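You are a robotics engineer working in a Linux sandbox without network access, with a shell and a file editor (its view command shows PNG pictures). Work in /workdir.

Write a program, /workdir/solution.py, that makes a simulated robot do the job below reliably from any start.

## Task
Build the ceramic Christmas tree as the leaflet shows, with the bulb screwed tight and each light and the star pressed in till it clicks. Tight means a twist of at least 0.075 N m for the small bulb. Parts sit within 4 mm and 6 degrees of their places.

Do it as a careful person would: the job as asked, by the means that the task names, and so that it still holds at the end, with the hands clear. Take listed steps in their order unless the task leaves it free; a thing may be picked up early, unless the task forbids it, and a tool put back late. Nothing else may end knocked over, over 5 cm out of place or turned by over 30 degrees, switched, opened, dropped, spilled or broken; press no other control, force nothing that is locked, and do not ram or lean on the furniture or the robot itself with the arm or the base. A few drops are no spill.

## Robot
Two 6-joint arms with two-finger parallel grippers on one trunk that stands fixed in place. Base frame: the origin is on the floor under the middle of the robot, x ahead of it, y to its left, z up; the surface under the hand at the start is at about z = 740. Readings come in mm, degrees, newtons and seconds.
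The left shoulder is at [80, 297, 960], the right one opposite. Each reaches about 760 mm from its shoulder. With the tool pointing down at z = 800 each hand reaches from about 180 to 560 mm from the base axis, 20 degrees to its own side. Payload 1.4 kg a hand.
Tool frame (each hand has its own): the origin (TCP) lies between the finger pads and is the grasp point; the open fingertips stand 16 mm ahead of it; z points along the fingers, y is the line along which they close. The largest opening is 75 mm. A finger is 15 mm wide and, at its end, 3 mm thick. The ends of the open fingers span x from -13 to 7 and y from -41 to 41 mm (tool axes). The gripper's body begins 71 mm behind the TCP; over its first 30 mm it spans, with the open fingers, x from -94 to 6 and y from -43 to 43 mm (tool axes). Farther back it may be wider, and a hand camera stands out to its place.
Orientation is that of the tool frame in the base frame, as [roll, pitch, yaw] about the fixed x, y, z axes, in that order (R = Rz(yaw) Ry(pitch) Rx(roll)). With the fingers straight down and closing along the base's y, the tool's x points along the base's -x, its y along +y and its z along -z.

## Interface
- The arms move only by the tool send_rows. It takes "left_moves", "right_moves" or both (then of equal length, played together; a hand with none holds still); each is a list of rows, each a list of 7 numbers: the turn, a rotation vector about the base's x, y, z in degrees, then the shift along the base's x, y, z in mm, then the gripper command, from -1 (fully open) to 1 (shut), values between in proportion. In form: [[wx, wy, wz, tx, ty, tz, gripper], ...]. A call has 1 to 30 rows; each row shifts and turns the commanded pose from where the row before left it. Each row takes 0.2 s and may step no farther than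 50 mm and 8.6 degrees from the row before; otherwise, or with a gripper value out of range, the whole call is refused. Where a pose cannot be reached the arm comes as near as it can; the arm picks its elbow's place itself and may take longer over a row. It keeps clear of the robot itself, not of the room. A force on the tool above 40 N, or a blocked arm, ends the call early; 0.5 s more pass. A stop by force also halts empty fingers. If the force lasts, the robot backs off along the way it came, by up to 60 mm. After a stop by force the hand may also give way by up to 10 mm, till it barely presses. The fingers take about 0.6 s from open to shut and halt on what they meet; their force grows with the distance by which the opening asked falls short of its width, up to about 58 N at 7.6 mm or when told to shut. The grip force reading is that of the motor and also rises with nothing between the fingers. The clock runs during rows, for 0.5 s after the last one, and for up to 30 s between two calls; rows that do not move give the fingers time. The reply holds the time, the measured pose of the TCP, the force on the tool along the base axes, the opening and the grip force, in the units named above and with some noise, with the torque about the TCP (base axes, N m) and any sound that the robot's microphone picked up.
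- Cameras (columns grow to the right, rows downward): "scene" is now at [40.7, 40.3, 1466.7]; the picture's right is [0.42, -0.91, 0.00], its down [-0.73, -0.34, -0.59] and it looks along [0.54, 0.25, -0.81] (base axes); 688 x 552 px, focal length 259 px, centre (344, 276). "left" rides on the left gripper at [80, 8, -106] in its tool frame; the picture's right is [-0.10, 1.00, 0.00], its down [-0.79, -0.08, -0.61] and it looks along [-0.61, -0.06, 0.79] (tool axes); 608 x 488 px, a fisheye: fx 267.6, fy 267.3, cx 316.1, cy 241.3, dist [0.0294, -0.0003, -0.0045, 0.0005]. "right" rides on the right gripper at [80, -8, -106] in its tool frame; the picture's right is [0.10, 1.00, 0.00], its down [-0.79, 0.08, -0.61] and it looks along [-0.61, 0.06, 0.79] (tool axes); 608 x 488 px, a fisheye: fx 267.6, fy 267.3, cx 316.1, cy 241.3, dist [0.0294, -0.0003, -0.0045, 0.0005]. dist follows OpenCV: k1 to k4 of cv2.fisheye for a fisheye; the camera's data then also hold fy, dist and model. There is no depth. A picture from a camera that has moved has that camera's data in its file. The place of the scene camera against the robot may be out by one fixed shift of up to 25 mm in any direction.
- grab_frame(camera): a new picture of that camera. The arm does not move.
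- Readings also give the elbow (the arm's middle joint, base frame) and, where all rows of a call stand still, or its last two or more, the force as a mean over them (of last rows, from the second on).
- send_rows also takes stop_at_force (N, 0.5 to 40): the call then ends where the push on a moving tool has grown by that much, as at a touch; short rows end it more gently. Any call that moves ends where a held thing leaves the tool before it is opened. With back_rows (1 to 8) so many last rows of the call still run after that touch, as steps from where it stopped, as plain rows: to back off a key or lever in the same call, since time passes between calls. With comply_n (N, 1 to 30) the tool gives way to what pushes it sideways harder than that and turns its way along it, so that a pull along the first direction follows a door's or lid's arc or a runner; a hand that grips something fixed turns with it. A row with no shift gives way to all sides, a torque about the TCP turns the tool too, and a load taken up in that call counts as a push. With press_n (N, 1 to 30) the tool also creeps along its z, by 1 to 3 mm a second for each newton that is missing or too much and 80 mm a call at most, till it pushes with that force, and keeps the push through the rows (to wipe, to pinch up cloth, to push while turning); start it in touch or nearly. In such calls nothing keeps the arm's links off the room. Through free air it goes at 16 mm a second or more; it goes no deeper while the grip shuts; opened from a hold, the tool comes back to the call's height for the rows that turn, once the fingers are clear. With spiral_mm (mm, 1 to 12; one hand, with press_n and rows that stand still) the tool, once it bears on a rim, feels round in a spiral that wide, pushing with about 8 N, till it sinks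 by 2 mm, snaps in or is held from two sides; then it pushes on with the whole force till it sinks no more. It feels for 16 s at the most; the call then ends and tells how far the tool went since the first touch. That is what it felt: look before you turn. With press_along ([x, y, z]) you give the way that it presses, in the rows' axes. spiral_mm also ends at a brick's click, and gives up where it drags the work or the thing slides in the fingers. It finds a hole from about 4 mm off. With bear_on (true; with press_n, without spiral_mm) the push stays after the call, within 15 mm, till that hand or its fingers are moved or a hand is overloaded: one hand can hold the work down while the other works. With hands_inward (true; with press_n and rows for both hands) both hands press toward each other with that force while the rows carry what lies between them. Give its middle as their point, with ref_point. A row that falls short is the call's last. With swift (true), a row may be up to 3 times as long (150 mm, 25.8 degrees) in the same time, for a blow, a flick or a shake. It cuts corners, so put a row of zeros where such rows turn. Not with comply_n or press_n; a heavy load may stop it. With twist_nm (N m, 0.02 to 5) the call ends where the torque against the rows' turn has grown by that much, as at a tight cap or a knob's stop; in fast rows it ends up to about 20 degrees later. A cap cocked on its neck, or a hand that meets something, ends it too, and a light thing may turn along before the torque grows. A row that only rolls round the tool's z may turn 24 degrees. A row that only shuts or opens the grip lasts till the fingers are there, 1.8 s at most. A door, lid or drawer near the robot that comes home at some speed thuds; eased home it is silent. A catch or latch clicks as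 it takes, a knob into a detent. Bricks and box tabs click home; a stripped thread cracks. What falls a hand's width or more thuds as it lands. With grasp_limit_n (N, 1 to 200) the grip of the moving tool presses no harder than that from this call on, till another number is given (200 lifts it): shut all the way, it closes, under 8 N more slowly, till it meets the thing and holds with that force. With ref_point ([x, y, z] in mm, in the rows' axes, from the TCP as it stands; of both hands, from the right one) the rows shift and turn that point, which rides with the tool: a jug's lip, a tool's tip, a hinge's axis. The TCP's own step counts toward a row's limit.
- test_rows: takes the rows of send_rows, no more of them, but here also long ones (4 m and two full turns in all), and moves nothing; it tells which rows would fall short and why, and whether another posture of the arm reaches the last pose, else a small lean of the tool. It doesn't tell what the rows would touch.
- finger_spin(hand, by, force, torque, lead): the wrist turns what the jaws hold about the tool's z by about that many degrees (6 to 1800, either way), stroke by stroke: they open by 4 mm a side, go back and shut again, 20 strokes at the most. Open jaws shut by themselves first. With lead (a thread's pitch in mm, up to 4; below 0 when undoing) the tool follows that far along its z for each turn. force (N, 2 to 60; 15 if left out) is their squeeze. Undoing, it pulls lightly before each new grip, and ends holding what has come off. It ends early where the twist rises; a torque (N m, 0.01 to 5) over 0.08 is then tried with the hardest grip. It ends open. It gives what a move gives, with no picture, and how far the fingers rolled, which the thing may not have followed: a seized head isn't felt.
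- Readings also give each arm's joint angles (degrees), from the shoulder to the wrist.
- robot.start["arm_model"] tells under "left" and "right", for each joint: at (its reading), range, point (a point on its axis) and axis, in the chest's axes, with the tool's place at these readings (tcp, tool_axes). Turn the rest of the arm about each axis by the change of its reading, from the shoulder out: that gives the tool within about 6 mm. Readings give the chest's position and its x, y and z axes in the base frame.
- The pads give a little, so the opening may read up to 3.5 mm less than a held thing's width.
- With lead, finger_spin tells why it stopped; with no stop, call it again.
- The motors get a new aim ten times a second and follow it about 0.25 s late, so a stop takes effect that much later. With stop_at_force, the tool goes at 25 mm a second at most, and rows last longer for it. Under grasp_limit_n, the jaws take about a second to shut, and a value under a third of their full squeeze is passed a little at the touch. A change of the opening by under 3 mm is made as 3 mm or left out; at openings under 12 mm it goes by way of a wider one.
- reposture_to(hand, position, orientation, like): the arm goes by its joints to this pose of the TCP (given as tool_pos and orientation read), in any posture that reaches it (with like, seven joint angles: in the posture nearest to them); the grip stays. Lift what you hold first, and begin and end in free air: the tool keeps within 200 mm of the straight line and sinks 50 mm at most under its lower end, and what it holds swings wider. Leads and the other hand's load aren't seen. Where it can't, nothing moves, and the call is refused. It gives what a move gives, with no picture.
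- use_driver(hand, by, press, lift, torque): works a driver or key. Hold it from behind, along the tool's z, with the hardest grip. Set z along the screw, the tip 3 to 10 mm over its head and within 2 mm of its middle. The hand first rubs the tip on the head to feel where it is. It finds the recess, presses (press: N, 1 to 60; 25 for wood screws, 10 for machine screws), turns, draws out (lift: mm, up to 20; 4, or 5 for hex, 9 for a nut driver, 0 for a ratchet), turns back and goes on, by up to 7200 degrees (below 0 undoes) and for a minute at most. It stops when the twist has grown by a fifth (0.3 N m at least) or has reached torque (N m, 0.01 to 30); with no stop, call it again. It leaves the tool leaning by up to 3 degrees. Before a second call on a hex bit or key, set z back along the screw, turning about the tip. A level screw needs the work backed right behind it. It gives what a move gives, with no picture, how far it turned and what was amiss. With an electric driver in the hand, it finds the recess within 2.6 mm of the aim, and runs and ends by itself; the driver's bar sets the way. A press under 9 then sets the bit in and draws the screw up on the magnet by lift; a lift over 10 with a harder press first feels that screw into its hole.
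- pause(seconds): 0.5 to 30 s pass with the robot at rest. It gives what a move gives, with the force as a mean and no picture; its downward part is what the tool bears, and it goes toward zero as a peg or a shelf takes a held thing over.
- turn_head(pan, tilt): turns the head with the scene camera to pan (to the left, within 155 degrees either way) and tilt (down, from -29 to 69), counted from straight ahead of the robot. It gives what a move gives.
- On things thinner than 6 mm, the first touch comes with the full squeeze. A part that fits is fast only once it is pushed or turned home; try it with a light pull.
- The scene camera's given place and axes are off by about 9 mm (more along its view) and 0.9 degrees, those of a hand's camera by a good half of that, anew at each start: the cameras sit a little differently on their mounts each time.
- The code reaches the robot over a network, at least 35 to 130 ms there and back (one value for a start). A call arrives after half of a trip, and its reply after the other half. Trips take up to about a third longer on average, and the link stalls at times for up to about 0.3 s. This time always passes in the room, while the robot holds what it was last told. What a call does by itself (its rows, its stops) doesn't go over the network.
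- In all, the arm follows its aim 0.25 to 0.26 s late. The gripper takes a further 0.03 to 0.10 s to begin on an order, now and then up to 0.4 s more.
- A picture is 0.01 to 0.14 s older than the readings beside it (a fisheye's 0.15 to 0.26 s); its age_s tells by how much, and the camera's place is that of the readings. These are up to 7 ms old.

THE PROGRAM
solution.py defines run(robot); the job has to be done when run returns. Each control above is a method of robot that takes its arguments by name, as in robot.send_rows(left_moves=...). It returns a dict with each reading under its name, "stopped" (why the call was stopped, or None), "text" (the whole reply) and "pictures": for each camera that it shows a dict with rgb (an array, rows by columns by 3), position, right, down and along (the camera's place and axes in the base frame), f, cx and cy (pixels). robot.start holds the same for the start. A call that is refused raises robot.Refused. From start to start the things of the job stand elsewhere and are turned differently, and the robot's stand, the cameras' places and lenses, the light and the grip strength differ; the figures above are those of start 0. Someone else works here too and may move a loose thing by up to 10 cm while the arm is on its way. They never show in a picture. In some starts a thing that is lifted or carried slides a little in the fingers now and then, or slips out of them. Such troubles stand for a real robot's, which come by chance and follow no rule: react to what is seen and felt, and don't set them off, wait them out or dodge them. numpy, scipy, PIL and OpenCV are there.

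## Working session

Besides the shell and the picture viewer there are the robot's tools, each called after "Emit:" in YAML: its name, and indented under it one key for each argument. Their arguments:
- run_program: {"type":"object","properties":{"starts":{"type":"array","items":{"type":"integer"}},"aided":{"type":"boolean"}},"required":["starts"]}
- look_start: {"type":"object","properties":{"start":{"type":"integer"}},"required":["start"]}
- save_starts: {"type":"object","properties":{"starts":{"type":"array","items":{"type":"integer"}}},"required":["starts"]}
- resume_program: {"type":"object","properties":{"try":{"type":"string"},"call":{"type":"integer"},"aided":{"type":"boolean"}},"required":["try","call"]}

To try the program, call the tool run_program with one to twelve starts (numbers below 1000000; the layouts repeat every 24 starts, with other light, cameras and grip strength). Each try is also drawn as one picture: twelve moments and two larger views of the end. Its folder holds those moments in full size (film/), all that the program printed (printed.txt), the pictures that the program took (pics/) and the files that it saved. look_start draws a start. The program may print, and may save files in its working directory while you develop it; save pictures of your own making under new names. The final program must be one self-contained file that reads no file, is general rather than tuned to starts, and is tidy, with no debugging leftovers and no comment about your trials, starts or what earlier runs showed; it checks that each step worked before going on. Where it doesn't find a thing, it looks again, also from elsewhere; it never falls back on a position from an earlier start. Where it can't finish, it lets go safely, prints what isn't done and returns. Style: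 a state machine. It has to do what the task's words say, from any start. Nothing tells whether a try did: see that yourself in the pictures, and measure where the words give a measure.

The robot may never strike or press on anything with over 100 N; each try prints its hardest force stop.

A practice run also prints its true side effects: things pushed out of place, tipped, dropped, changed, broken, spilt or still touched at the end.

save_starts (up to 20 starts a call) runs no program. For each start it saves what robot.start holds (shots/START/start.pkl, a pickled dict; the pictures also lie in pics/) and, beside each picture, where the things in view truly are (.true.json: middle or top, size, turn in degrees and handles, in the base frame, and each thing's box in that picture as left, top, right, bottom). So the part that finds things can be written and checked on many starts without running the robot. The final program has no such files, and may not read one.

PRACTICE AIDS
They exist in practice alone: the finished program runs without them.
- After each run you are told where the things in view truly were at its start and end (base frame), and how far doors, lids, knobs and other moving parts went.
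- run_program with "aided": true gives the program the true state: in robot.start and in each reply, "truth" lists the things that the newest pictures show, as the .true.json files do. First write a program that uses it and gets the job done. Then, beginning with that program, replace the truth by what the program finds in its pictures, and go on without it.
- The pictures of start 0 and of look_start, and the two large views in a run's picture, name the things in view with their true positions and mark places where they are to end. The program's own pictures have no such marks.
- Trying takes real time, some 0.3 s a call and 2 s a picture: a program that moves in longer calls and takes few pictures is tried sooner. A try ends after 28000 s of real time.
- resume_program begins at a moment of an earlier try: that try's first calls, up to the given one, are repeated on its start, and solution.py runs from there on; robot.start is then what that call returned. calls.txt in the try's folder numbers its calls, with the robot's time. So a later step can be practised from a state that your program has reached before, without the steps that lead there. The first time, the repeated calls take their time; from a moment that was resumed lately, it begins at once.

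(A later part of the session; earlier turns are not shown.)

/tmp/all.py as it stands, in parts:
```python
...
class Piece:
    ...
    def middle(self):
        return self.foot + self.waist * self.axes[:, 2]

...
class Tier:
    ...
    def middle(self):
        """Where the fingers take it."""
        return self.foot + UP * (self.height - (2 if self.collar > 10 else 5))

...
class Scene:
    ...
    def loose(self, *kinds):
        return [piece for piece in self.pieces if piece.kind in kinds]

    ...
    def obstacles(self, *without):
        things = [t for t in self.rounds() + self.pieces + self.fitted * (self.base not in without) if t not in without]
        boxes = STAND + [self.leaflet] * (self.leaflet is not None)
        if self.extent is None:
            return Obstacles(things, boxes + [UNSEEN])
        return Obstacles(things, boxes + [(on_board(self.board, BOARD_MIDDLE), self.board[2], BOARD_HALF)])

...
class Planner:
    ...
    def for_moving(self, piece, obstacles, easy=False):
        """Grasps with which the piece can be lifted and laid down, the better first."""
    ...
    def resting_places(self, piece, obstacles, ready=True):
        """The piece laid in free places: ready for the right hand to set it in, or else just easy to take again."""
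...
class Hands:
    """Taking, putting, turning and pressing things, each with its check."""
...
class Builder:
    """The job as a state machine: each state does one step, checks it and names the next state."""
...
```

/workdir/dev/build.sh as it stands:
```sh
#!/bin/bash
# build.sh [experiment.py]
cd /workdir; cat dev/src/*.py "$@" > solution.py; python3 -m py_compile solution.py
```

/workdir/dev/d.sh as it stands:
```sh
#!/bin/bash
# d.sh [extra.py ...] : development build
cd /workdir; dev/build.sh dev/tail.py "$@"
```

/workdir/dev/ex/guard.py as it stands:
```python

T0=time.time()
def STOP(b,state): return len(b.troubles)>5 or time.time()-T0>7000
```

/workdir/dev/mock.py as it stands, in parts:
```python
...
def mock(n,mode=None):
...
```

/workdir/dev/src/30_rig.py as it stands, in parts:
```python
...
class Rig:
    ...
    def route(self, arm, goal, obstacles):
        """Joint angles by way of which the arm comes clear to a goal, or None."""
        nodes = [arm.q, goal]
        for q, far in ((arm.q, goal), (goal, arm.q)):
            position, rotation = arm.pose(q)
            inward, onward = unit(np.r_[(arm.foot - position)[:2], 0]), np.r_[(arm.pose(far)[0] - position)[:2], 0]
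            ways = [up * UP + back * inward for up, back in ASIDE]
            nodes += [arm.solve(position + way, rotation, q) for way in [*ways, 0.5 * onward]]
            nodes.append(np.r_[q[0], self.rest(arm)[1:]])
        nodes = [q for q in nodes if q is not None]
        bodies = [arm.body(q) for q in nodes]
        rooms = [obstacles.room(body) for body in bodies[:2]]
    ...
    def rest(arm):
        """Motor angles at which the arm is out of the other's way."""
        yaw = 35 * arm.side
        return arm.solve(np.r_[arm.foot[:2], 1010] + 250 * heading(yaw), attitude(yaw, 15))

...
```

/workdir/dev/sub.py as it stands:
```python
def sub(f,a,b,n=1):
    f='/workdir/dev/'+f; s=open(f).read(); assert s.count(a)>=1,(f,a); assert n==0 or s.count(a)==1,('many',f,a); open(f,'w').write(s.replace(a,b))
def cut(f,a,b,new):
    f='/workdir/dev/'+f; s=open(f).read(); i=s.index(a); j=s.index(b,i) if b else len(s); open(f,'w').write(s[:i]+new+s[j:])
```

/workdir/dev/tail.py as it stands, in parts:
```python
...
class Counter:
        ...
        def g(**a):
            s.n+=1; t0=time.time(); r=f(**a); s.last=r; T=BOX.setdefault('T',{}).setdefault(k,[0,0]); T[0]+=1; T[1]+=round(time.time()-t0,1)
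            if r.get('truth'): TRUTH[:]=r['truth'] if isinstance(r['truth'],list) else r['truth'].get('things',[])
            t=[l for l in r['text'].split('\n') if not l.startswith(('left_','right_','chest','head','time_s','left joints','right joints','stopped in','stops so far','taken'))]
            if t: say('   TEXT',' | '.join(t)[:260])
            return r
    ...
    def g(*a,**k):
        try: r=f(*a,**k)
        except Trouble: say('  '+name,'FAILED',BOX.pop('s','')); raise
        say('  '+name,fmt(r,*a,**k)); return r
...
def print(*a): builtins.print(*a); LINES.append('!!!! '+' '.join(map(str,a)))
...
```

```bash
cd /workdir/dev; cat > e.py <<'EOF'
from sub import *
sub('src/30_rig.py','''        nodes = [arm.q, goal]
''','''        nodes = [arm.q, goal, self.rest(arm)]
''')
EOF
python3 e.py
cat > t.py <<'EOF'
from mock import *
_p=Builder.prepare
def prepare(s,k):
    if k=='star':
        p=s.scene.loose(k)[0]; P=s.planner; ob=s.scene.obstacles(p)
        print(p.middle,p.yaw,'moving',[(g.arm.name,round(g.yaw),g.pitch,g.gap) for g in P.for_moving(p,ob)][:8])
        print('ready',[(l.middle[:2].round(),round(l.yaw)) for l in P.resting_places(p,ob)])
        print('aside',len(list(P.resting_places(p,ob,False))))
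        pickle.dump(s,open('/tmp/b.pkl','wb'))
    return _p(s,k)
Builder.prepare=prepare
_m=Hands.move
def move(s,p,g,l):
    if p.kind=='star': print('move',p.middle,p.yaw,g[1:],l.middle,l.yaw)
    _m(s,p,g,l)
Hands.move=move
mock(int(sys.argv[1]),(sys.argv[2:]+[None])[0])
EOF
python3 t.py 4 flat | head -30
```

```text
[330.  100.  743.5] 148.0 moving []
ready [(array([352., -31.]), -47), (array([352., -31.]), 133), (array([352., -31.]), -27), (array([352., -31.]), -62), (array([350.,  14.]), -43), (array([350.,  14.]), -58), (array([349.,  59.]), -39), (array([349.,  59.]), -54), (array([348.,  99.]), -51), (array([397., -30.]), -51), (array([397., -30.]), -66), (array([397., -30.]), 144), (array([395.,  15.]), -47), (array([395.,  15.]), -62), (array([394.,  60.]), -58), (array([393., 100.]), -55), (array([442., -29.]), -55), (array([442., -29.]), -70), (array([440.,  16.]), -65), (array([439.,  61.]), -61), (array([ 330., -124.]), -57), (array([ 330., -124.]), -37), (array([ 330., -124.]), -72), (array([ 375., -124.]), -61), (array([ 375., -124.]), -41), (array([ 375., -124.]), -76), (array([240., -79.]), -39), (array([240., -79.]), -54), (array([ 285., -124.]), -52), (array([ 285., -124.]), -32), (array([ 285., -124.]), 108), (array([ 285., -124.]), -67), (array([ 420., -124.]), -64), (array([ 420., -124.]), -44), (array([ 420., -124.]), -79), (array([ 240., -124.]), -46), (array([ 240., -124.]), -26), (array([ 240., -124.]), -61), (array([ 465., -124.]), -66), (array([ 465., -124.]), -81), (array([ 330., -169.]), -64), (array([ 330., -169.]), -44), (array([ 330., -169.]), -79), (array([ 375., -169.]), -67), (array([ 375., -169.]), -47), (array([ 375., -169.]), -82), (array([ 285., -169.]), -60), (array([ 285., -169.]), -40), (array([ 285., -169.]), 100), (array([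 285., -169.]), -75), (array([ 420., -169.]), -70), (array([ 420., -169.]), -50), (array([ 420., -169.]), -85), (array([ 510., -124.]), -69), (array([ 510., -124.]), -84), (array([ 240., -169.]), -54), (array([ 240., -169.]), -34), (array([ 240., -169.]), -69), (array([ 465., -169.]), -72), (array([ 465., -169.]), -87), (array([ 510., -169.]), -74), (array([ 510., -169.]), -89), (array([ 555., -124.]), -85), (array([ 555., -169.]), -90), (array([ 555., -169.]), 120)]
aside 524
star: no star lies so that it can be taken
[330.  100.  743.5] 148.0 moving []
ready [(array([352., -31.]), -47), (array([352., -31.]), 133), (array([352., -31.]), -27), (array([352., -31.]), -62), (array([350.,  14.]), -43), (array([350.,  14.]), -58), (array([349.,  59.]), -39), (array([349.,  59.]), -54), (array([348.,  99.]), -51), (array([397., -30.]), -51), (array([397., -30.]), -66), (array([397., -30.]), 144), (array([395.,  15.]), -47), (array([395.,  15.]), -62), (array([394.,  60.]), -58), (array([393., 100.]), -55), (array([442., -29.]), -55), (array([442., -29.]), -70), (array([440.,  16.]), -65), (array([439.,  61.]), -61), (array([ 330., -124.]), -57), (array([ 330., -124.]), -37), (array([ 330., -124.]), -72), (array([ 375., -124.]), -61), (array([ 375., -124.]), -41), (array([ 375., -124.]), -76), (array([240., -79.]), -39), (array([240., -79.]), -54), (array([ 285., -124.]), -52), (array([ 285., -124.]), -32), (array([ 285., -124.]), 108), (array([ 285., -124.]), -67), (array([ 420., -124.]), -64), (array([ 420., -124.]), -44), (array([ 420., -124.]), -79), (array([ 240., -124.]), -46), (array([ 240., -124.]), -26), (array([ 240., -124.]), -61), (array([ 465., -124.]), -66), (array([ 465., -124.]), -81), (array([ 330., -169.]), -64), (array([ 330., -169.]), -44), (array([ 330., -169.]),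 -79), (array([ 375., -169.]), -67), (array([ 375., -169.]), -47), (array([ 375., -169.]), -82), (array([ 285., -169.]), -60), (array([ 285., -169.]), -40), (array([ 285., -169.]), 100), (array([ 285., -169.]), -75), (array([ 420., -169.]), -70), (array([ 420., -169.]), -50), (array([ 420., -169.]), -85), (array([ 510., -124.]), -69), (array([ 510., -124.]), -84), (array([ 240., -169.]), -54), (array([ 240., -169.]), -34), (array([ 240., -169.]), -69), (array([ 465., -169.]), -72), (array([ 465., -169.]), -87), (array([ 510., -169.]), -74), (array([ 510., -169.]), -89), (array([ 555., -124.]), -85), (array([ 555., -169.]), -90), (array([ 555., -169.]), 120)]
aside 524
star: no star lies so that it can be taken
[330.  100.  743.5] 148.0 moving []
ready [(array([352., -31.]), -47), (array([352., -31.]), 133), (array([352., -31.]), -27), (array([352., -31.]), -62), (array([350.,  14.]), -43), (array([350.,  14.]), -58), (array([349.,  59.]), -39), (array([349.,  59.]), -54), (array([348.,  99.]), -51), (array([397., -30.]), -51), (array([397., -30.]), -66), (array([397., -30.]), 144), (array([395.,  15.]), -47), (array([395.,  15.]), -62), (array([394.,  60.]), -58), (array([393., 100.]), -55), (array([442., -29.]), -55), (array([442., -29.]), -70), (array([440.,  16.]), -65), (array([439.,  61.]), -61), (array([ 330., -124.]), -57), (array([ 330., -124.]), -37), (array([ 330., -124.]), -72), (array([ 375., -124.]), -61), (array([ 375., -124.]), -41), (array([ 375., -124.]), -76), (array([240., -79.]), -39), (array([240., -79.]), -54), (array([ 285., -124.]), -52), (array([ 285., -124.]), -32), (array([ 285., -124.]), 108), (array([ 285., -124.]), -67), (array([ 420., -124.]), -64), (array([ 420., -124.]), -44), (array([ 420., -124.]), -79), (array([ 240., -124.]), -46), (array([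 240., -124.]), -26), (array([ 240., -124.]), -61), (array([ 465., -124.]), -66), (array([ 465., -124.]), -81), (array([ 330., -169.]), -64), (array([ 330., -169.]), -44), (array([ 330., -169.]), -79), (array([ 375., -169.]), -67), (array([ 375., -169.]), -47), (array([ 375., -169.]), -82), (array([ 285., -169.]), -60), (array([ 285., -169.]), -40), (array([ 285., -169.]), 100), (array([ 285., -169.]), -75), (array([ 420., -169.]), -70), (array([ 420., -169.]), -50), (array([ 420., -169.]), -85), (array([ 510., -124.]), -69), (array([ 510., -124.]), -84), (array([ 240., -169.]), -54), (array([ 240., -169.]), -34), (array([ 240., -169.]), -69), (array([ 465., -169.]), -72), (array([ 465., -169.]), -87), (array([ 510., -169.]), -74), (array([ 510., -169.]), -89), (array([ 555., -124.]), -85), (array([ 555., -169.]), -90), (array([ 555., -169.]), 120)]
aside 524
star: no star lies so that it can be taken
[330.  100.  743.5] 148.0 moving []
ready [(array([352., -31.]), -47), (array([352., -31.]), 133), (array([352., -31.]), -27), (array([352., -31.]), -62), (array([350.,  14.]), -43), (array([350.,  14.]), -58), (array([349.,  59.]), -39), (array([349.,  59.]), -54), (array([348.,  99.]), -51), (array([397., -30.]), -51), (array([397., -30.]), -66), (array([397., -30.]), 144), (array([395.,  15.]), -47), (array([395.,  15.]), -62), (array([394.,  60.]), -58), (array([393., 100.]), -55), (array([442., -29.]), -55), (array([442., -29.]), -70), (array([440.,  16.]), -65), (array([439.,  61.]), -61), (array([ 330., -124.]), -57), (array([ 330., -124.]), -37), (array([ 330., -124.]), -72), (array([ 375., -124.]), -61), (array([ 375., -124.]), -41), (array([ 375., -124.]), -76), (array([240., -79.]), -39), (array([240., -79.]), -54), (array([ 285., -124.]), -52), (array([ 285., -124.]),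 -32), (array([ 285., -124.]), 108), (array([ 285., -124.]), -67), (array([ 420., -124.]), -64), (array([ 420., -124.]), -44), (array([ 420., -124.]), -79), (array([ 240., -124.]), -46), (array([ 240., -124.]), -26), (array([ 240., -124.]), -61), (array([ 465., -124.]), -66), (array([ 465., -124.]), -81), (array([ 330., -169.]), -64), (array([ 330., -169.]), -44), (array([ 330., -169.]), -79), (array([ 375., -169.]), -67), (array([ 375., -169.]), -47), (array([ 375., -169.]), -82), (array([ 285., -169.]), -60), (array([ 285., -169.]), -40), (array([ 285., -169.]), 100), (array([ 285., -169.]), -75), (array([ 420., -169.]), -70), (array([ 420., -169.]), -50), (array([ 420., -169.]), -85), (array([ 510., -124.]), -69), (array([ 510., -124.]), -84), (array([ 240., -169.]), -54), (array([ 240., -169.]), -34), (array([ 240., -169.]), -69), (array([ 465., -169.]), -72), (array([ 465., -169.]), -87), (array([ 510., -169.]), -74), (array([ 510., -169.]), -89), (array([ 555., -124.]), -85), (array([ 555., -169.]), -90), (array([ 555., -169.]), 120)]
aside 524
star: no star lies so that it can be taken
4 99s recover 742 5045 (-2, 'light', 'right')
```

```bash
cd /workdir/dev; ./d.sh dev/ex/guard.py; rm -rf src_047; cp -r src src_047
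```

```text
(no output)
```

Emit:
run_program:
  starts: [200,201,202,203,204,205,206,207,208,209,210,211]
  aided: true

```text
start 200: the program ran to its end; ended at 2313 s after 1288 calls; force stops 0; side effects: none; picture: runs/047_start200/film.png
truly, at the start (base frame, mm): tree base middle [572.0, 138.0, 763.0], turned 90.0 degrees; large tree tier middle [474.0, 408.0, 776.0], turned -29.0 degrees; middle tree tier middle [385.0, 588.0, 773.0], turned -44.0 degrees; small tree tier middle [729.0, 563.0, 781.0], turned 101.0 degrees; small bulb middle [309.0, -131.0, 751.0], turned -109.0 degrees; red peg light middle [414.0, 240.0, 746.0], turned -54.0 degrees; red peg light middle [299.0, -252.0, 746.0], turned -78.0 degrees; red peg light middle [341.0, -185.0, 746.0], turned 131.0 degrees; red peg light middle [609.0, -104.0, 746.0], turned -163.0 degrees; red peg light middle [289.0, 126.0, 746.0], turned 79.0 degrees; red peg light middle [286.0, -43.0, 746.0], turned 136.0 degrees; yellow peg light middle [452.0, 124.0, 746.0], turned -1.0 degrees; yellow peg light middle [291.0, 77.0, 746.0], turned 174.0 degrees; yellow peg light middle [345.0, 222.0, 746.0], turned 54.0 degrees; yellow peg light middle [599.0, -17.0, 746.0], turned 90.0 degrees; yellow peg light middle [384.0, 163.0, 746.0], turned 15.0 degrees
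truly, at the end (base frame, mm): tree base middle [476.0, 176.0, 763.0], turned 82.0 degrees; large tree tier middle [475.0, 176.0, 811.0], turned -21.0 degrees; middle tree tier middle [477.0, 171.0, 866.0], turned -69.0 degrees; small tree tier middle [474.0, 177.0, 926.0], turned -142.0 degrees; red peg light middle [489.0, 89.0, 808.0], turned -106.0 degrees; red peg light middle [393.0, 208.0, 808.0], turned 136.0 degrees; red peg light middle [557.0, 144.0, 808.0], turned -8.0 degrees; red peg light middle [544.0, 231.0, 808.0], turned 43.0 degrees; red peg light middle [407.0, 121.0, 808.0], turned -128.0 degrees; red peg light middle [462.0, 263.0, 808.0], turned 87.0 degrees; yellow peg light middle [540.0, 180.0, 866.0], turned 104.0 degrees; yellow peg light middle [423.0, 136.0, 866.0], turned -168.0 degrees; yellow peg light middle [419.0, 213.0, 866.0], turned -172.0 degrees; yellow peg light middle [492.0, 241.0, 866.0], turned 71.0 degrees; yellow peg light middle [498.0, 115.0, 866.0], turned -77.0 degrees; blue peg light middle [674.0, 263.0, 746.0], turned 14.0 degrees
shift: the left arm was stopped: stopped in row 6 (left hand): the held thing left the tool; the commanded pose is now the measured one
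light: the right arm was stopped: stopped in row 10 (right hand): the held thing left the tool; the commanded pose is now the measured one
light: the red light does not click
stack: the left arm was stopped: stopped in row 4 (left hand): the held thing left the tool; the commanded pose is now the measured one
present: the blue light is not well in the fingers
present: no blue light lies so that it can be taken
present: no blue light lies so that it can be taken
present: no blue light lies so that it can be taken
present: no blue light lies so that it can be taken
present: no blue light lies so that it can be taken
1288 end recover real 5408 {'send_rows': (893, 4313), 'grab_frame': (365, 693), 'reposture_to': (24, 21), 'finger_spin': (6, 161)}

start 201: the program ran to its end; ended at 2050 s after 1085 calls; force stops 0; side effects: tree middle is still touched; picture: runs/047_start201/film.png
truly, at the start (base frame, mm): tree base middle [494.0, 106.0, 763.0], turned 90.0 degrees; large tree tier middle [520.0, 315.0, 776.0], turned -30.0 degrees; middle tree tier middle [426.0, 439.0, 773.0], turned -54.0 degrees; small tree tier middle [675.0, 534.0, 781.0], turned 17.0 degrees; small bulb middle [665.0, -305.0, 751.0], turned -125.0 degrees; red peg light middle [319.0, -276.0, 746.0], turned 105.0 degrees; red peg light middle [562.0, -353.0, 746.0], turned 167.0 degrees; red peg light middle [316.0, -169.0, 746.0], turned -84.0 degrees; red peg light middle [318.0, 19.0, 746.0], turned 93.0 degrees; red peg light middle [611.0, -93.0, 746.0], turned 41.0 degrees; red peg light middle [419.0, -3.0, 746.0], turned -38.0 degrees; yellow peg light middle [651.0, -190.0, 746.0], turned 3.0 degrees; yellow peg light middle [334.0, -214.0, 746.0],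 turned 65.0 degrees; yellow peg light middle [325.0, -94.0, 746.0], turned -169.0 degrees; yellow peg light middle [344.0, -340.0, 746.0], turned -22.0 degrees; yellow peg light middle [567.0, -190.0, 746.0], turned 144.0 degrees
truly, at the end (base frame, mm): tree base middle [468.0, 119.0, 763.0], turned 78.0 degrees; large tree tier middle [467.0, 120.0, 811.0], turned -23.0 degrees; middle tree tier middle [470.0, 114.0, 866.0], turned -70.0 degrees; red peg light middle [456.0, 207.0, 808.0], turned 161.0 degrees; red peg light middle [397.0, 66.0, 808.0], turned -98.0 degrees; red peg light middle [386.0, 154.0, 808.0], turned -167.0 degrees; yellow peg light middle [486.0, 184.0, 866.0], turned 84.0 degrees; yellow peg light middle [413.0, 157.0, 866.0], turned 109.0 degrees; yellow peg light middle [533.0, 123.0, 866.0], turned 172.0 degrees; blue peg light middle [410.0, -232.0, 765.0], turned -171.0 degrees; blue peg light middle [448.0, -234.0, 765.0], turned -157.0 degrees; blue peg light middle [560.0, -22.0, 746.0], turned -179.0 degrees; blue peg light middle [411.0, -147.0, 765.0], turned -143.0 degrees; star middle [523.0, -117.0, 776.0], turned -91.0 degrees; peg block middle [457.0, -167.0, 749.0], turned -91.0 degrees; leaflet middle [805.0, 130.0, 873.0], turned -92.0 degrees
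tighten: the bulb does not stand in its socket
set_bulb: no bulb lies so that it can be taken
light: the right arm was stopped: stopped in row 6 (right hand): the held thing left the tool; the commanded pose is now the measured one
light: the yellow light does not find its way in
light: the yellow light lies otherwise than was thought
light: no loose yellow light is to be seen
light: no loose yellow light is to be seen
light: no loose yellow light is to be seen
light: no loose yellow light is to be seen
light: no loose yellow light is to be seen
light: no loose yellow light is to be seen
1085 end recover real 4351 {'send_rows': (763, 3424), 'grab_frame': (292, 549), 'reposture_to': (24, 21), 'finger_spin': (6, 158)}

start 202: the program ran to its end; ended at 1952 s after 1022 calls; force stops 0; side effects: none; picture: runs/047_start202/film.png
truly, at the start (base frame, mm): tree base middle [398.0, 202.0, 763.0], turned 2.0 degrees; large tree tier middle [449.0, 450.0, 776.0], turned -29.0 degrees; middle tree tier middle [334.0, 543.0, 773.0], turned -36.0 degrees; small tree tier middle [676.0, 687.0, 781.0], turned -117.0 degrees; small bulb middle [287.0, 84.0, 751.0], turned 148.0 degrees; red peg light middle [486.0, -234.0, 746.0], turned -116.0 degrees; red peg light middle [482.0, 75.0, 746.0], turned -164.0 degrees; red peg light middle [502.0, 171.0, 746.0], turned -95.0 degrees; red peg light middle [550.0, 232.0, 746.0], turned -8.0 degrees; red peg light middle [379.0, -274.0, 746.0], turned 124.0 degrees; red peg light middle [538.0, -19.0, 746.0], turned -58.0 degrees; yellow peg light middle [633.0, -60.0, 746.0], turned 70.0 degrees; yellow peg light middle [238.0, -114.0, 746.0], turned -24.0 degrees; yellow peg light middle [245.0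, -184.0, 746.0], turned -121.0 degrees; yellow peg light middle [556.0, 167.0, 746.0], turned -59.0 degrees; yellow peg light middle [264.0, 3.0, 746.0], turned -66.0 degrees
truly, at the end (base frame, mm): tree base middle [397.0, 201.0, 763.0], turned 1.0 degrees; large tree tier middle [396.0, 202.0, 811.0], turned -3.0 degrees; middle tree tier middle [399.0, 197.0, 866.0], turned -51.0 degrees; small tree tier middle [395.0, 201.0, 926.0], turned -123.0 degrees; red peg light middle [308.0, 206.0, 808.0], turned -148.0 degrees; red peg light middle [348.0, 128.0, 808.0], turned -119.0 degrees; red peg light middle [443.0, 276.0, 808.0], turned 55.0 degrees; red peg light middle [356.0, 280.0, 808.0], turned 111.0 degrees; yellow peg light middle [331.0, 219.0, 866.0], turned 175.0 degrees; yellow peg light middle [457.0, 225.0, 866.0], turned 18.0 degrees; yellow peg light middle [392.0, 268.0, 866.0], turned 105.0 degrees; yellow peg light middle [359.0, 147.0, 866.0], turned -120.0 degrees; yellow peg light middle [436.0, 150.0, 866.0], turned -48.0 degrees; blue peg light middle [357.0, 226.0, 918.0], turned 86.0 degrees; blue peg light middle [419.0, 239.0, 918.0], turned 68.0 degrees; blue peg light middle [432.0, 176.0, 918.0], turned -55.0 degrees
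set_bulb: the bulb lies otherwise than was thought
set_bulb: the bulb lies otherwise than was thought
light: the red light does not click
The tree is built.
1022 end None real 5393 {'send_rows': (735, 4470), 'grab_frame': (273, 602), 'finger_spin': (6, 139), 'reposture_to': (8, 6)}

start 203: the program ran to its end; ended at 1824 s after 914 calls; force stops 0; side effects: none; picture: runs/047_start203/film.png
truly, at the start (base frame, mm): tree base middle [412.0, 139.0, 763.0], turned -168.0 degrees; large tree tier middle [482.0, 360.0, 776.0], turned -29.0 degrees; middle tree tier middle [337.0, 530.0, 773.0], turned -48.0 degrees; small tree tier middle [529.0, 586.0, 781.0], turned -54.0 degrees; small bulb middle [532.0, -179.0, 751.0], turned -141.0 degrees; red peg light middle [267.0, -110.0, 746.0], turned 109.0 degrees; red peg light middle [288.0, 263.0, 746.0], turned -94.0 degrees; red peg light middle [414.0, -347.0, 746.0], turned -55.0 degrees; red peg light middle [542.0, -7.0, 746.0], turned 74.0 degrees; red peg light middle [248.0, -11.0, 746.0], turned 77.0 degrees; red peg light middle [541.0, 50.0, 746.0], turned -164.0 degrees; yellow peg light middle [593.0, 119.0, 746.0], turned 60.0 degrees; yellow peg light middle [271.0, -208.0, 746.0], turned 54.0 degrees; yellow peg light middle [293.0, -53.0, 746.0], turned -96.0 degrees; yellow peg light middle [372.0, -250.0, 746.0], turned -34.0 degrees; yellow peg light middle [430.0, 18.0, 746.0], turned -60.0 degrees
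truly, at the end (base frame, mm): tree base middle [412.0, 139.0, 763.0], turned -169.0 degrees; large tree tier middle [411.0, 140.0, 811.0], turned -19.0 degrees; middle tree tier middle [412.0, 135.0, 866.0], turned -67.0 degrees; small tree tier middle [410.0, 141.0, 926.0], turned -50.0 degrees; red peg light middle [344.0, 82.0, 808.0], turned -145.0 degrees; red peg light middle [327.0, 169.0, 808.0], turned 151.0 degrees; red peg light middle [393.0, 227.0, 808.0], turned 126.0 degrees; red peg light middle [477.0, 198.0, 808.0], turned 50.0 degrees; yellow peg light middle [360.0, 98.0, 866.0], turned -139.0 degrees; yellow peg light middle [353.0, 175.0, 866.0], turned 158.0 degrees; yellow peg light middle [425.0, 206.0, 866.0], turned 83.0 degrees; yellow peg light middle [436.0, 81.0, 866.0], turned -69.0 degrees; yellow peg light middle [476.0, 147.0, 866.0], turned 59.0 degrees; blue peg light middle [438.0, 107.0, 918.0], turned 14.0 degrees; blue peg light middle [380.0, 176.0, 918.0], turned 84.0 degrees; blue peg light middle [375.0, 112.0, 918.0], turned 174.0 degrees
stack: the large tier lies otherwise than was thought
The tree is built.
 914 end None real 4790 {'send_rows': (675, 3956), 'grab_frame': (227, 502), 'finger_spin': (6, 141), 'reposture_to': (6, 5)}

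start 204: the program ran to its end; ended at 1825 s after 969 calls; force stops 0; side effects: none; picture: runs/047_start204/film.png
truly, at the start (base frame, mm): tree base middle [539.0, 193.0, 763.0], turned 165.0 degrees; large tree tier middle [518.0, 399.0, 776.0], turned -13.0 degrees; middle tree tier middle [430.0, 566.0, 773.0], turned -28.0 degrees; small tree tier middle [627.0, 641.0, 781.0], turned 30.0 degrees; small bulb middle [397.0, -216.0, 751.0], turned -15.0 degrees; red peg light middle [649.0, -184.0, 746.0], turned -76.0 degrees; red peg light middle [467.0, 61.0, 746.0], turned -129.0 degrees; red peg light middle [315.0, -129.0, 746.0], turned 53.0 degrees; red peg light middle [622.0, 20.0, 746.0], turned 166.0 degrees; red peg light middle [303.0, -67.0, 746.0], turned 140.0 degrees; red peg light middle [308.0, 198.0, 746.0], turned -126.0 degrees; yellow peg light middle [318.0, 333.0, 746.0], turned 103.0 degrees; yellow peg light middle [397.0, 236.0, 746.0], turned 112.0 degrees; yellow peg light middle [328.0, 130.0, 746.0], turned 7.0 degrees; yellow peg light middle [588.0, 67.0, 746.0], turned -144.0 degrees; yellow peg light middle [296.0, -9.0, 746.0], turned -78.0 degrees
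truly, at the end (base frame, mm): tree base middle [472.0, 184.0, 763.0], turned 159.0 degrees; large tree tier middle [472.0, 185.0, 811.0], turned -11.0 degrees; middle tree tier middle [474.0, 179.0, 866.0], turned -58.0 degrees; small tree tier middle [470.0, 184.0, 926.0], turned 49.0 degrees; red peg light middle [385.0, 202.0, 808.0], turned 172.0 degrees; red peg light middle [529.0, 251.0, 808.0], turned 27.0 degrees; red peg light middle [414.0, 118.0, 808.0], turned -139.0 degrees; red peg light middle [443.0, 268.0, 808.0], turned 129.0 degrees; yellow peg light middle [475.0, 251.0, 866.0], turned 125.0 degrees; yellow peg light middle [535.0, 201.0, 866.0], turned 44.0 degrees; yellow peg light middle [409.0, 209.0, 866.0], turned -169.0 degrees; yellow peg light middle [429.0, 134.0, 866.0], turned -128.0 degrees; yellow peg light middle [506.0, 129.0, 866.0], turned -66.0 degrees; blue peg light middle [436.0, 214.0, 918.0], turned 152.0 degrees; blue peg light middle [500.0, 218.0, 918.0], turned 80.0 degrees; blue peg light middle [504.0, 155.0, 918.0], turned -87.0 degrees
set_bulb: the bulb lies otherwise than was thought
The tree is built.
 969 end None real 4683 {'send_rows': (702, 3862), 'grab_frame': (255, 499), 'finger_spin': (6, 148), 'reposture_to': (6, 4)}

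start 205: the program ran to its end; ended at 1963 s after 1011 calls; force stops 0; side effects: none; picture: runs/047_start205/film.png
truly, at the start (base frame, mm): tree base middle [516.0, 288.0, 763.0], turned -88.0 degrees; large tree tier middle [584.0, 467.0, 776.0], turned 179.0 degrees; middle tree tier middle [357.0, 680.0, 773.0], turned 14.0 degrees; small tree tier middle [543.0, 720.0, 781.0], turned 118.0 degrees; small bulb middle [516.0, 140.0, 751.0], turned -178.0 degrees; red peg light middle [319.0, 179.0, 746.0], turned 126.0 degrees; red peg light middle [377.0, 172.0, 746.0], turned 98.0 degrees; red peg light middle [623.0, 152.0, 746.0], turned -98.0 degrees; red peg light middle [626.0, 67.0, 746.0], turned 10.0 degrees; red peg light middle [376.0, 121.0, 746.0], turned -169.0 degrees; red peg light middle [316.0, -74.0, 746.0], turned 16.0 degrees; yellow peg light middle [617.0, -190.0, 746.0], turned 168.0 degrees; yellow peg light middle [360.0, -195.0, 746.0], turned 117.0 degrees; yellow peg light middle [427.0, 173.0, 746.0], turned 53.0 degrees; yellow peg light middle [649.0, -142.0, 746.0], turned -41.0 degrees; yellow peg light middle [556.0, -166.0, 746.0], turned -97.0 degrees
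truly, at the end (base frame, mm): tree base middle [446.0, 217.0, 763.0], turned -101.0 degrees; large tree tier middle [445.0, 217.0, 811.0], turned 173.0 degrees; middle tree tier middle [450.0, 220.0, 866.0], turned 17.0 degrees; small tree tier middle [444.0, 219.0, 926.0], turned 143.0 degrees; red peg light middle [357.0, 227.0, 808.0], turned -118.0 degrees; red peg light middle [392.0, 147.0, 808.0], turned -95.0 degrees; red peg light middle [410.0, 298.0, 808.0], turned 106.0 degrees; red peg light middle [497.0, 288.0, 808.0], turned 29.0 degrees; yellow peg light middle [381.0, 239.0, 866.0], turned 175.0 degrees; yellow peg light middle [506.0, 238.0, 866.0], turned 12.0 degrees; yellow peg light middle [444.0, 284.0, 866.0], turned 76.0 degrees; yellow peg light middle [404.0, 165.0, 866.0], turned -91.0 degrees; yellow peg light middle [482.0, 164.0, 866.0], turned -54.0 degrees; blue peg light middle [409.0, 246.0, 918.0], turned 151.0 degrees; blue peg light middle [418.0, 183.0, 918.0], turned 112.0 degrees; blue peg light middle [480.0, 192.0, 918.0], turned -14.0 degrees
star: the star lies otherwise than was thought
The tree is built.
1011 end None real 4921 {'send_rows': (731, 4045), 'grab_frame': (268, 555), 'finger_spin': (6, 140), 'reposture_to': (6, 5)}

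start 206: the program ran to its end; ended at 1944 s after 1026 calls; force stops 0; side effects: none; picture: runs/047_start206/film.png
truly, at the start (base frame, mm): tree base middle [437.0, 229.0, 763.0], turned 20.0 degrees; large tree tier middle [530.0, 476.0, 776.0], turned -22.0 degrees; middle tree tier middle [434.0, 659.0, 773.0], turned -49.0 degrees; small tree tier middle [666.0, 704.0, 781.0], turned -97.0 degrees; small bulb middle [307.0, -158.0, 751.0], turned -149.0 degrees; red peg light middle [659.0, 168.0, 746.0], turned 131.0 degrees; red peg light middle [517.0, -186.0, 746.0], turned -64.0 degrees; red peg light middle [590.0, 210.0, 746.0], turned -107.0 degrees; red peg light middle [574.0, 114.0, 746.0], turned 46.0 degrees; red peg light middle [437.0, 103.0, 746.0], turned -49.0 degrees; red peg light middle [636.0, 52.0, 746.0], turned 146.0 degrees; yellow peg light middle [656.0, 109.0, 746.0], turned -60.0 degrees; yellow peg light middle [303.0, 38.0, 746.0], turned 31.0 degrees; yellow peg light middle [336.0, -11.0, 746.0], turned -177.0 degrees; yellow peg light middle [318.0, -91.0, 746.0], turned 107.0 degrees; yellow peg light middle [700.0, 40.0, 746.0], turned 31.0 degrees
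truly, at the end (base frame, mm): tree base middle [439.0, 229.0, 763.0], turned 13.0 degrees; large tree tier middle [438.0, 230.0, 811.0], turned -4.0 degrees; middle tree tier middle [441.0, 224.0, 866.0], turned -53.0 degrees; small tree tier middle [438.0, 230.0, 926.0], turned -36.0 degrees; red peg light middle [389.0, 157.0, 808.0], turned -168.0 degrees; red peg light middle [477.0, 151.0, 808.0], turned -69.0 degrees; red peg light middle [487.0, 303.0, 808.0], turned 35.0 degrees; red peg light middle [399.0, 309.0, 808.0], turned 70.0 degrees; red peg light middle [350.0, 236.0, 808.0], turned -177.0 degrees; yellow peg light middle [374.0, 249.0, 866.0], turned 169.0 degrees; yellow peg light middle [437.0, 296.0, 866.0], turned 103.0 degrees; yellow peg light middle [500.0, 251.0, 866.0], turned 10.0 degrees; yellow peg light middle [477.0, 177.0, 866.0], turned -51.0 degrees; yellow peg light middle [399.0, 176.0, 866.0], turned 129.0 degrees; blue peg light middle [401.0, 256.0, 918.0], turned 103.0 degrees; blue peg light middle [464.0, 267.0, 918.0], turned 47.0 degrees
clear: the yellow light lies otherwise than was thought
present: the yellow light lies otherwise than was thought
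light: the yellow light lies otherwise than was thought
star: the star is not where it was
The tree is built.
1026 end None real 5064 {'send_rows': (730, 4144), 'grab_frame': (282, 584), 'finger_spin': (6, 150), 'reposture_to': (8, 6)}

start 207: the program ran to its end; ended at 2066 s after 1089 calls; force stops 0; side effects: none; picture: runs/047_start207/film.png
truly, at the start (base frame, mm): tree base middle [550.0, 150.0, 763.0], turned -90.0 degrees; large tree tier middle [485.0, 375.0, 776.0], turned -17.0 degrees; middle tree tier middle [485.0, 569.0, 773.0], turned -25.0 degrees; small tree tier middle [658.0, 647.0, 781.0], turned 81.0 degrees; small bulb middle [355.0, -217.0, 751.0], turned 104.0 degrees; red peg light middle [739.0, -26.0, 746.0], turned 85.0 degrees; red peg light middle [590.0, -288.0, 746.0], turned 175.0 degrees; red peg light middle [395.0, -38.0, 746.0], turned 140.0 degrees; red peg light middle [465.0, -286.0, 746.0], turned -30.0 degrees; red peg light middle [371.0, -172.0, 746.0], turned -169.0 degrees; red peg light middle [401.0, 163.0, 746.0], turned -178.0 degrees; yellow peg light middle [400.0, 224.0, 746.0], turned -127.0 degrees; yellow peg light middle [346.0, -277.0, 746.0], turned -126.0 degrees; yellow peg light middle [428.0, 117.0, 746.0], turned 13.0 degrees; yellow peg light middle [378.0, 55.0, 746.0], turned 14.0 degrees; yellow peg light middle [674.0, 5.0, 746.0], turned 52.0 degrees
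truly, at the end (base frame, mm): tree base middle [495.0, 164.0, 763.0], turned -99.0 degrees; large tree tier middle [493.0, 164.0, 811.0], turned -12.0 degrees; middle tree tier middle [494.0, 170.0, 866.0], turned 85.0 degrees; small tree tier middle [658.0, 647.0, 781.0], turned 81.0 degrees; red peg light middle [465.0, 248.0, 808.0], turned 171.0 degrees; red peg light middle [579.0, 147.0, 808.0], turned -24.0 degrees; red peg light middle [407.0, 182.0, 808.0], turned -147.0 degrees; red peg light middle [435.0, 99.0, 808.0], turned -141.0 degrees; red peg light middle [551.0, 230.0, 808.0], turned -10.0 degrees; red peg light middle [521.0, 81.0, 808.0], turned -79.0 degrees; yellow peg light middle [433.0, 190.0, 866.0], turned 112.0 degrees; yellow peg light middle [500.0, 230.0, 866.0], turned 81.0 degrees; yellow peg light middle [558.0, 178.0, 866.0], turned -2.0 degrees; yellow peg light middle [450.0, 115.0, 866.0], turned -179.0 degrees; yellow peg light middle [649.0, 20.0, 746.0], turned -27.0 degrees; blue peg light middle [443.0, 26.0, 746.0], turned -86.0 degrees
clear: the blue light has left the fingers
clear: the red light lies farther off than was thought
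clear: the blue light lies otherwise than was thought
set_bulb: the bulb lies otherwise than was thought
set_bulb: the bulb lies otherwise than was thought
light: the red light does not find its way in
present: no yellow light lies so that it can be taken
present: no yellow light lies so that it can be taken
present: no yellow light lies so that it can be taken
present: no yellow light lies so that it can be taken
present: no yellow light lies so that it can be taken
present: no yellow light lies so that it can be taken
1089 end recover real 4024 {'send_rows': (767, 3058), 'grab_frame': (296, 566), 'reposture_to': (20, 16), 'finger_spin': (6, 154)}

start 208: the program ran to its end; ended at 1806 s after 954 calls; force stops 0; side effects: none; picture: runs/047_start208/film.png
truly, at the start (base frame, mm): tree base middle [443.0, 216.0, 763.0], turned -89.0 degrees; large tree tier middle [543.0, 409.0, 776.0], turned 2.0 degrees; middle tree tier middle [333.0, 685.0, 773.0], turned 83.0 degrees; small tree tier middle [558.0, 602.0, 781.0], turned -41.0 degrees; small bulb middle [250.0, -96.0, 751.0], turned -76.0 degrees; red peg light middle [275.0, 348.0, 746.0], turned -174.0 degrees; red peg light middle [315.0, 165.0, 746.0], turned -25.0 degrees; red peg light middle [325.0, -255.0, 746.0], turned 76.0 degrees; red peg light middle [294.0, 76.0, 746.0], turned -121.0 degrees; red peg light middle [348.0, -205.0, 746.0], turned 179.0 degrees; red peg light middle [367.0, 84.0, 746.0], turned -115.0 degrees; yellow peg light middle [395.0, -277.0, 746.0], turned 126.0 degrees; yellow peg light middle [328.0, 243.0, 746.0], turned -76.0 degrees; yellow peg light middle [624.0, 17.0, 746.0], turned -58.0 degrees; yellow peg light middle [245.0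, 122.0, 746.0], turned -85.0 degrees; yellow peg light middle [499.0, -252.0, 746.0], turned 179.0 degrees
truly, at the end (base frame, mm): tree base middle [444.0, 217.0, 763.0], turned -91.0 degrees; large tree tier middle [443.0, 218.0, 811.0], turned 54.0 degrees; middle tree tier middle [442.0, 225.0, 866.0], turned 89.0 degrees; small tree tier middle [442.0, 220.0, 926.0], turned -37.0 degrees; red peg light middle [495.0, 289.0, 808.0], turned 102.0 degrees; red peg light middle [355.0, 227.0, 808.0], turned 179.0 degrees; red peg light middle [478.0, 137.0, 808.0], turned -63.0 degrees; red peg light middle [391.0, 147.0, 808.0], turned -116.0 degrees; red peg light middle [408.0, 298.0, 808.0], turned 134.0 degrees; yellow peg light middle [505.0, 239.0, 866.0], turned 31.0 degrees; yellow peg light middle [480.0, 165.0, 866.0], turned -22.0 degrees; yellow peg light middle [380.0, 240.0, 866.0], turned 158.0 degrees; yellow peg light middle [443.0, 285.0, 866.0], turned 77.0 degrees; yellow peg light middle [403.0, 166.0, 866.0], turned -154.0 degrees; blue peg light middle [478.0, 193.0, 918.0], turned -100.0 degrees; blue peg light middle [415.0, 184.0, 918.0], turned -135.0 degrees
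The tree is built.
 954 end None real 4672 {'send_rows': (700, 3905), 'grab_frame': (242, 455), 'finger_spin': (6, 138), 'reposture_to': (6, 4)}

start 209: the program ran to its end; ended at 1990 s after 1055 calls; force stops 0; side effects: none; picture: runs/047_start209/film.png
truly, at the start (base frame, mm): tree base middle [480.0, 290.0, 763.0], turned -81.0 degrees; large tree tier middle [454.0, 522.0, 776.0], turned 8.0 degrees; middle tree tier middle [405.0, 735.0, 773.0], turned -117.0 degrees; small tree tier middle [657.0, 721.0, 781.0], turned -4.0 degrees; small bulb middle [283.0, -55.0, 751.0], turned 159.0 degrees; red peg light middle [615.0, 63.0, 746.0], turned 6.0 degrees; red peg light middle [460.0, -133.0, 746.0], turned 15.0 degrees; red peg light middle [665.0, 279.0, 746.0], turned -144.0 degrees; red peg light middle [302.0, 125.0, 746.0], turned 41.0 degrees; red peg light middle [660.0, -82.0, 746.0], turned 84.0 degrees; red peg light middle [353.0, 98.0, 746.0], turned 73.0 degrees; yellow peg light middle [302.0, 207.0, 746.0], turned -28.0 degrees; yellow peg light middle [314.0, 30.0, 746.0], turned -116.0 degrees; yellow peg light middle [587.0, 175.0, 746.0], turned 7.0 degrees; yellow peg light middle [676.0, 178.0, 746.0], turned 46.0 degrees; yellow peg light middle [593.0, -18.0, 746.0], turned -114.0 degrees
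truly, at the end (base frame, mm): tree base middle [439.0, 230.0, 763.0], turned -94.0 degrees; large tree tier middle [438.0, 231.0, 811.0], turned -5.0 degrees; middle tree tier middle [432.0, 226.0, 866.0], turned -126.0 degrees; small tree tier middle [435.0, 230.0, 926.0], turned 54.0 degrees; red peg light middle [488.0, 304.0, 808.0], turned 25.0 degrees; red peg light middle [388.0, 159.0, 808.0], turned -85.0 degrees; red peg light middle [400.0, 311.0, 808.0], turned 132.0 degrees; red peg light middle [350.0, 238.0, 808.0], turned 171.0 degrees; red peg light middle [475.0, 152.0, 808.0], turned -38.0 degrees; yellow peg light middle [475.0, 178.0, 866.0], turned -76.0 degrees; yellow peg light middle [373.0, 251.0, 866.0], turned 150.0 degrees; yellow peg light middle [498.0, 252.0, 866.0], turned 44.0 degrees; yellow peg light middle [397.0, 177.0, 866.0], turned -55.0 degrees; yellow peg light middle [435.0, 297.0, 866.0], turned 59.0 degrees; blue peg light middle [461.0, 267.0, 918.0], turned -14.0 degrees; blue peg light middle [471.0, 204.0, 919.0], turned -77.0 degrees
clear: the red light is not well in the fingers
The tree is built.
1055 end None real 5008 {'send_rows': (761, 4104), 'grab_frame': (280, 582), 'reposture_to': (8, 10), 'finger_spin': (6, 142)}

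start 210: the program ran to its end; ended at 1960 s after 1077 calls; force stops 0; side effects: none; picture: runs/047_start210/film.png
truly, at the start (base frame, mm): tree base middle [457.0, 144.0, 763.0], turned -172.0 degrees; large tree tier middle [470.0, 365.0, 776.0], turned -30.0 degrees; middle tree tier middle [346.0, 623.0, 773.0], turned -148.0 degrees; small tree tier middle [667.0, 641.0, 781.0], turned -19.0 degrees; small bulb middle [264.0, -142.0, 751.0], turned -95.0 degrees; red peg light middle [533.0, -133.0, 746.0], turned 26.0 degrees; red peg light middle [403.0, -263.0, 746.0], turned 110.0 degrees; red peg light middle [266.0, 264.0, 746.0], turned -157.0 degrees; red peg light middle [347.0, 31.0, 746.0], turned -177.0 degrees; red peg light middle [264.0, -84.0, 746.0], turned 143.0 degrees; red peg light middle [260.0, -23.0, 746.0], turned 5.0 degrees; yellow peg light middle [267.0, -227.0, 746.0], turned 174.0 degrees; yellow peg light middle [257.0, 125.0, 746.0], turned 47.0 degrees; yellow peg light middle [300.0, 147.0, 746.0], turned 83.0 degrees; yellow peg light middle [314.0, 67.0, 746.0], turned -155.0 degrees; yellow peg light middle [619.0, -36.0, 746.0], turned -73.0 degrees
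truly, at the end (base frame, mm): tree base middle [459.0, 146.0, 763.0], turned -176.0 degrees; large tree tier middle [458.0, 147.0, 811.0], turned -23.0 degrees; middle tree tier middle [453.0, 145.0, 866.0], turned -143.0 degrees; small tree tier middle [458.0, 149.0, 926.0], turned -53.0 degrees; red peg light middle [388.0, 93.0, 808.0], turned -87.0 degrees; red peg light middle [528.0, 200.0, 808.0], turned 28.0 degrees; red peg light middle [377.0, 181.0, 808.0], turned 120.0 degrees; red peg light middle [447.0, 234.0, 808.0], turned 35.0 degrees; yellow peg light middle [479.0, 86.0, 866.0], turned -61.0 degrees; yellow peg light middle [403.0, 186.0, 866.0], turned 131.0 degrees; yellow peg light middle [477.0, 212.0, 866.0], turned 91.0 degrees; yellow peg light middle [405.0, 108.0, 866.0], turned -155.0 degrees; yellow peg light middle [524.0, 150.0, 866.0], turned 23.0 degrees; blue peg light middle [485.0, 113.0, 918.0], turned 124.0 degrees; blue peg light middle [430.0, 185.0, 918.0], turned 76.0 degrees; blue peg light middle [422.0, 122.0, 918.0], turned -169.0 degrees
star: the star lies otherwise than was thought
star: the star is not where it was
The tree is built.
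1077 end None real 5132 {'send_rows': (771, 4237), 'grab_frame': (292, 566), 'finger_spin': (6, 135), 'reposture_to': (8, 6)}

start 211: the program ran to its end; ended at 1907 s after 1024 calls; force stops 0; side effects: none; picture: runs/047_start211/film.png
truly, at the start (base frame, mm): tree base middle [470.0, 94.0, 763.0], turned 164.0 degrees; large tree tier middle [525.0, 322.0, 776.0], turned 178.0 degrees; middle tree tier middle [431.0, 562.0, 773.0], turned -93.0 degrees; small tree tier middle [686.0, 554.0, 781.0], turned -32.0 degrees; small bulb middle [301.0, -82.0, 751.0], turned 138.0 degrees; red peg light middle [588.0, -62.0, 746.0], turned -98.0 degrees; red peg light middle [581.0, 141.0, 746.0], turned 90.0 degrees; red peg light middle [660.0, -254.0, 746.0], turned -34.0 degrees; red peg light middle [344.0, -93.0, 746.0], turned 163.0 degrees; red peg light middle [608.0, 19.0, 746.0], turned 119.0 degrees; red peg light middle [394.0, -316.0, 746.0], turned 57.0 degrees; yellow peg light middle [351.0, 306.0, 746.0], turned -57.0 degrees; yellow peg light middle [647.0, 120.0, 746.0], turned -13.0 degrees; yellow peg light middle [325.0, 15.0, 746.0], turned 162.0 degrees; yellow peg light middle [330.0, 55.0, 746.0], turned -170.0 degrees; yellow peg light middle [349.0, -294.0, 746.0], turned 94.0 degrees
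truly, at the end (base frame, mm): tree base middle [465.0, 131.0, 763.0], turned 163.0 degrees; large tree tier middle [464.0, 132.0, 811.0], turned -144.0 degrees; middle tree tier middle [465.0, 126.0, 866.0], turned -71.0 degrees; small tree tier middle [463.0, 131.0, 926.0], turned -55.0 degrees; red peg light middle [474.0, 44.0, 808.0], turned -81.0 degrees; red peg light middle [393.0, 80.0, 808.0], turned -150.0 degrees; red peg light middle [455.0, 219.0, 808.0], turned 173.0 degrees; red peg light middle [384.0, 167.0, 808.0], turned 176.0 degrees; red peg light middle [535.0, 184.0, 808.0], turned 41.0 degrees; yellow peg light middle [411.0, 92.0, 866.0], turned -171.0 degrees; yellow peg light middle [485.0, 70.0, 866.0], turned 22.0 degrees; yellow peg light middle [482.0, 195.0, 866.0], turned 104.0 degrees; yellow peg light middle [409.0, 169.0, 866.0], turned 135.0 degrees; yellow peg light middle [529.0, 133.0, 866.0], turned 0.0 degrees; blue peg light middle [488.0, 94.0, 918.0], turned 55.0 degrees; blue peg light middle [500.0, 157.0, 918.0], turned 25.0 degrees
light: the red light is not well in the fingers
star: the star is not where it was
The tree is built.
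1024 end None real 4732 {'send_rows': (733, 3873), 'grab_frame': (275, 532), 'finger_spin': (6, 139), 'reposture_to': (10, 8)}
```

```bash
cd /workdir/runs; grep -n '!!!!' 047_start200/log.txt | cut -c1-140 | head -6; n=$(grep -n 'blue light is not well' 047_start200/log.txt | head -1 | cut -d: -f1); sed -n "$((n-22)),$((n+14))p" 047_start200/log.txt | cut -c1-220
```

```text
41:!!!! shift: the left arm was stopped: stopped in row 6 (left hand): the held thing left the tool; the commanded pose is now the measured 
232:!!!! light: the right arm was stopped: stopped in row 10 (right hand): the held thing left the tool; the commanded pose is now the measu
313:!!!! light: the red light does not click
491:!!!! stack: the left arm was stopped: stopped in row 4 (left hand): the held thing left the tool; the commanded pose is now the measured
845:!!!! present: the blue light is not well in the fingers
854:!!!! present: no blue light lies so that it can be taken
1115   jaws r 28.7 -> 28.6 (0 N) F [-1.9 -0.2  0.6]
1116   descend r at [ 416.  -135.1  775.6] err [-0.8 -1.1  0.5] F [-0.7 -2.3  7.1]
1118   jaws r 0 -> 10.6 (54 N) F [ 0.7 -0.4 -0.3]
1119   lift r gap 10.6 F [ 1.6 -0.1  0.1]
1122   offset miss [  3.1   4.7 -11.6] mouth [445.3 144.1 907.5]  w [-2.8  3.6  4.9] 0.94 | d [0.8 0.1 0.1] 1.00 | b [-0.2  0.2  0.3] 0.99 | b [-1.7 -2.1  2. ] 1.00 | b [-1.7 -2.2  2.2] 1.00
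1123   descend r at [436.2 137.3 937.9] err [-0.  -0.1 -1.4] F [0.6 0.  0.5]
1125   offset miss [ 1.4  0.3 -1.7] mouth [445.1 144.3 908.2]  w [-0.2  0.2  0.7] 1.00 | d [ 0.1  0.1 -0.1] 1.00 | b [ 0. -0.  0.] 0.93 | b [-0.5  0.  -0.2] 1.00
1126   drive r [ 0.7  1.  -7.7] 3 at [446.4 145.  900.7] F [ 0.7 -0.2  3.5] []
1127   depth 4.6 ['w [ 0.   0.  -0.3] 0.93']
1128    TEXT heard: snap
1128   drive r [  0.9   1.1 -11.7] 16 at [442.4 141.6 885.6] F [ 1.1  0.7 15.8] []
1129   drive r [  0.9   1.1 -11.7] 0 at [446.5 145.7 896.4] F [-0.2 -1.3  0.4] []
1130   jaws r 26 -> 25.6 (0 N) F [0.9 0.3 0.3]
1132   drive l [0. 0. 0.] 0 at [483.3 171.7 958.8] F [ 2.4 -1.2  2.1] [([473.0, 178.0, 926.0], -142.0, 0, [885.0, 968.0])]
1133   jaws l 53.6 -> 54.0 (0 N) F [ 0.3 -1.1 -0.6]
1134 == choose t 2056.5 real 4935
1134 == present t 2056.5 real 4935
1134  take blue light [645.4 256.3 745.9] left -53 50 27.7
1136   again blue light True [641.3 258.6 745.9] d [-4.1  2.3  0. ] yaw -81.9 1.0 []
1137   jaws l 27.7 -> 28.1 (0 N) F [ 0.4  0.5 -0.1]
1138   descend l at [636.1 265.2 755. ] err [0.3 0.1 1.7] F [-0.3 -0.1  0. ]
1139   jaws l 0 -> 0.0 (42 N) F [1.4 0.1 0.5]
!!!! present: the blue light is not well in the fingers
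1139 == recover t 2066.5 real 4951
1140   jaws r 75 -> 75.0 (0 N) F [ 0.3  0.3 -1.4]
1142   jaws l 30 -> 30.0 (0 N) F [ 0.8  0.6 -0.4]
1146   reset r [-0.2 -0.1  0.2 -0.1 -0.6 -0.2]
1148   reset l [-0.   0.2 -0.3  0.5  0.4  0.8]
1148 == survey t 2086.8 real 4974
1170 == choose t 2121.8 real 5038
1170 == present t 2121.8 real 5038
!!!! present: no blue light lies so that it can be taken
1170 == recover t 2121.8 real 5038
1171   jaws r 75 -> 75.0 (0 N) F [ 0.7 -0.6  0.1]
1173   jaws l 75 -> 74.7 (0 N) F [ 1.7  0.  -0.2]
1176   reset r [-0.1 -0.1 -0.  -0.5 -0.4 -0.6]
1178   reset l [-0.  -0.2  0.2 -0.5 -0.4 -0.1]
```

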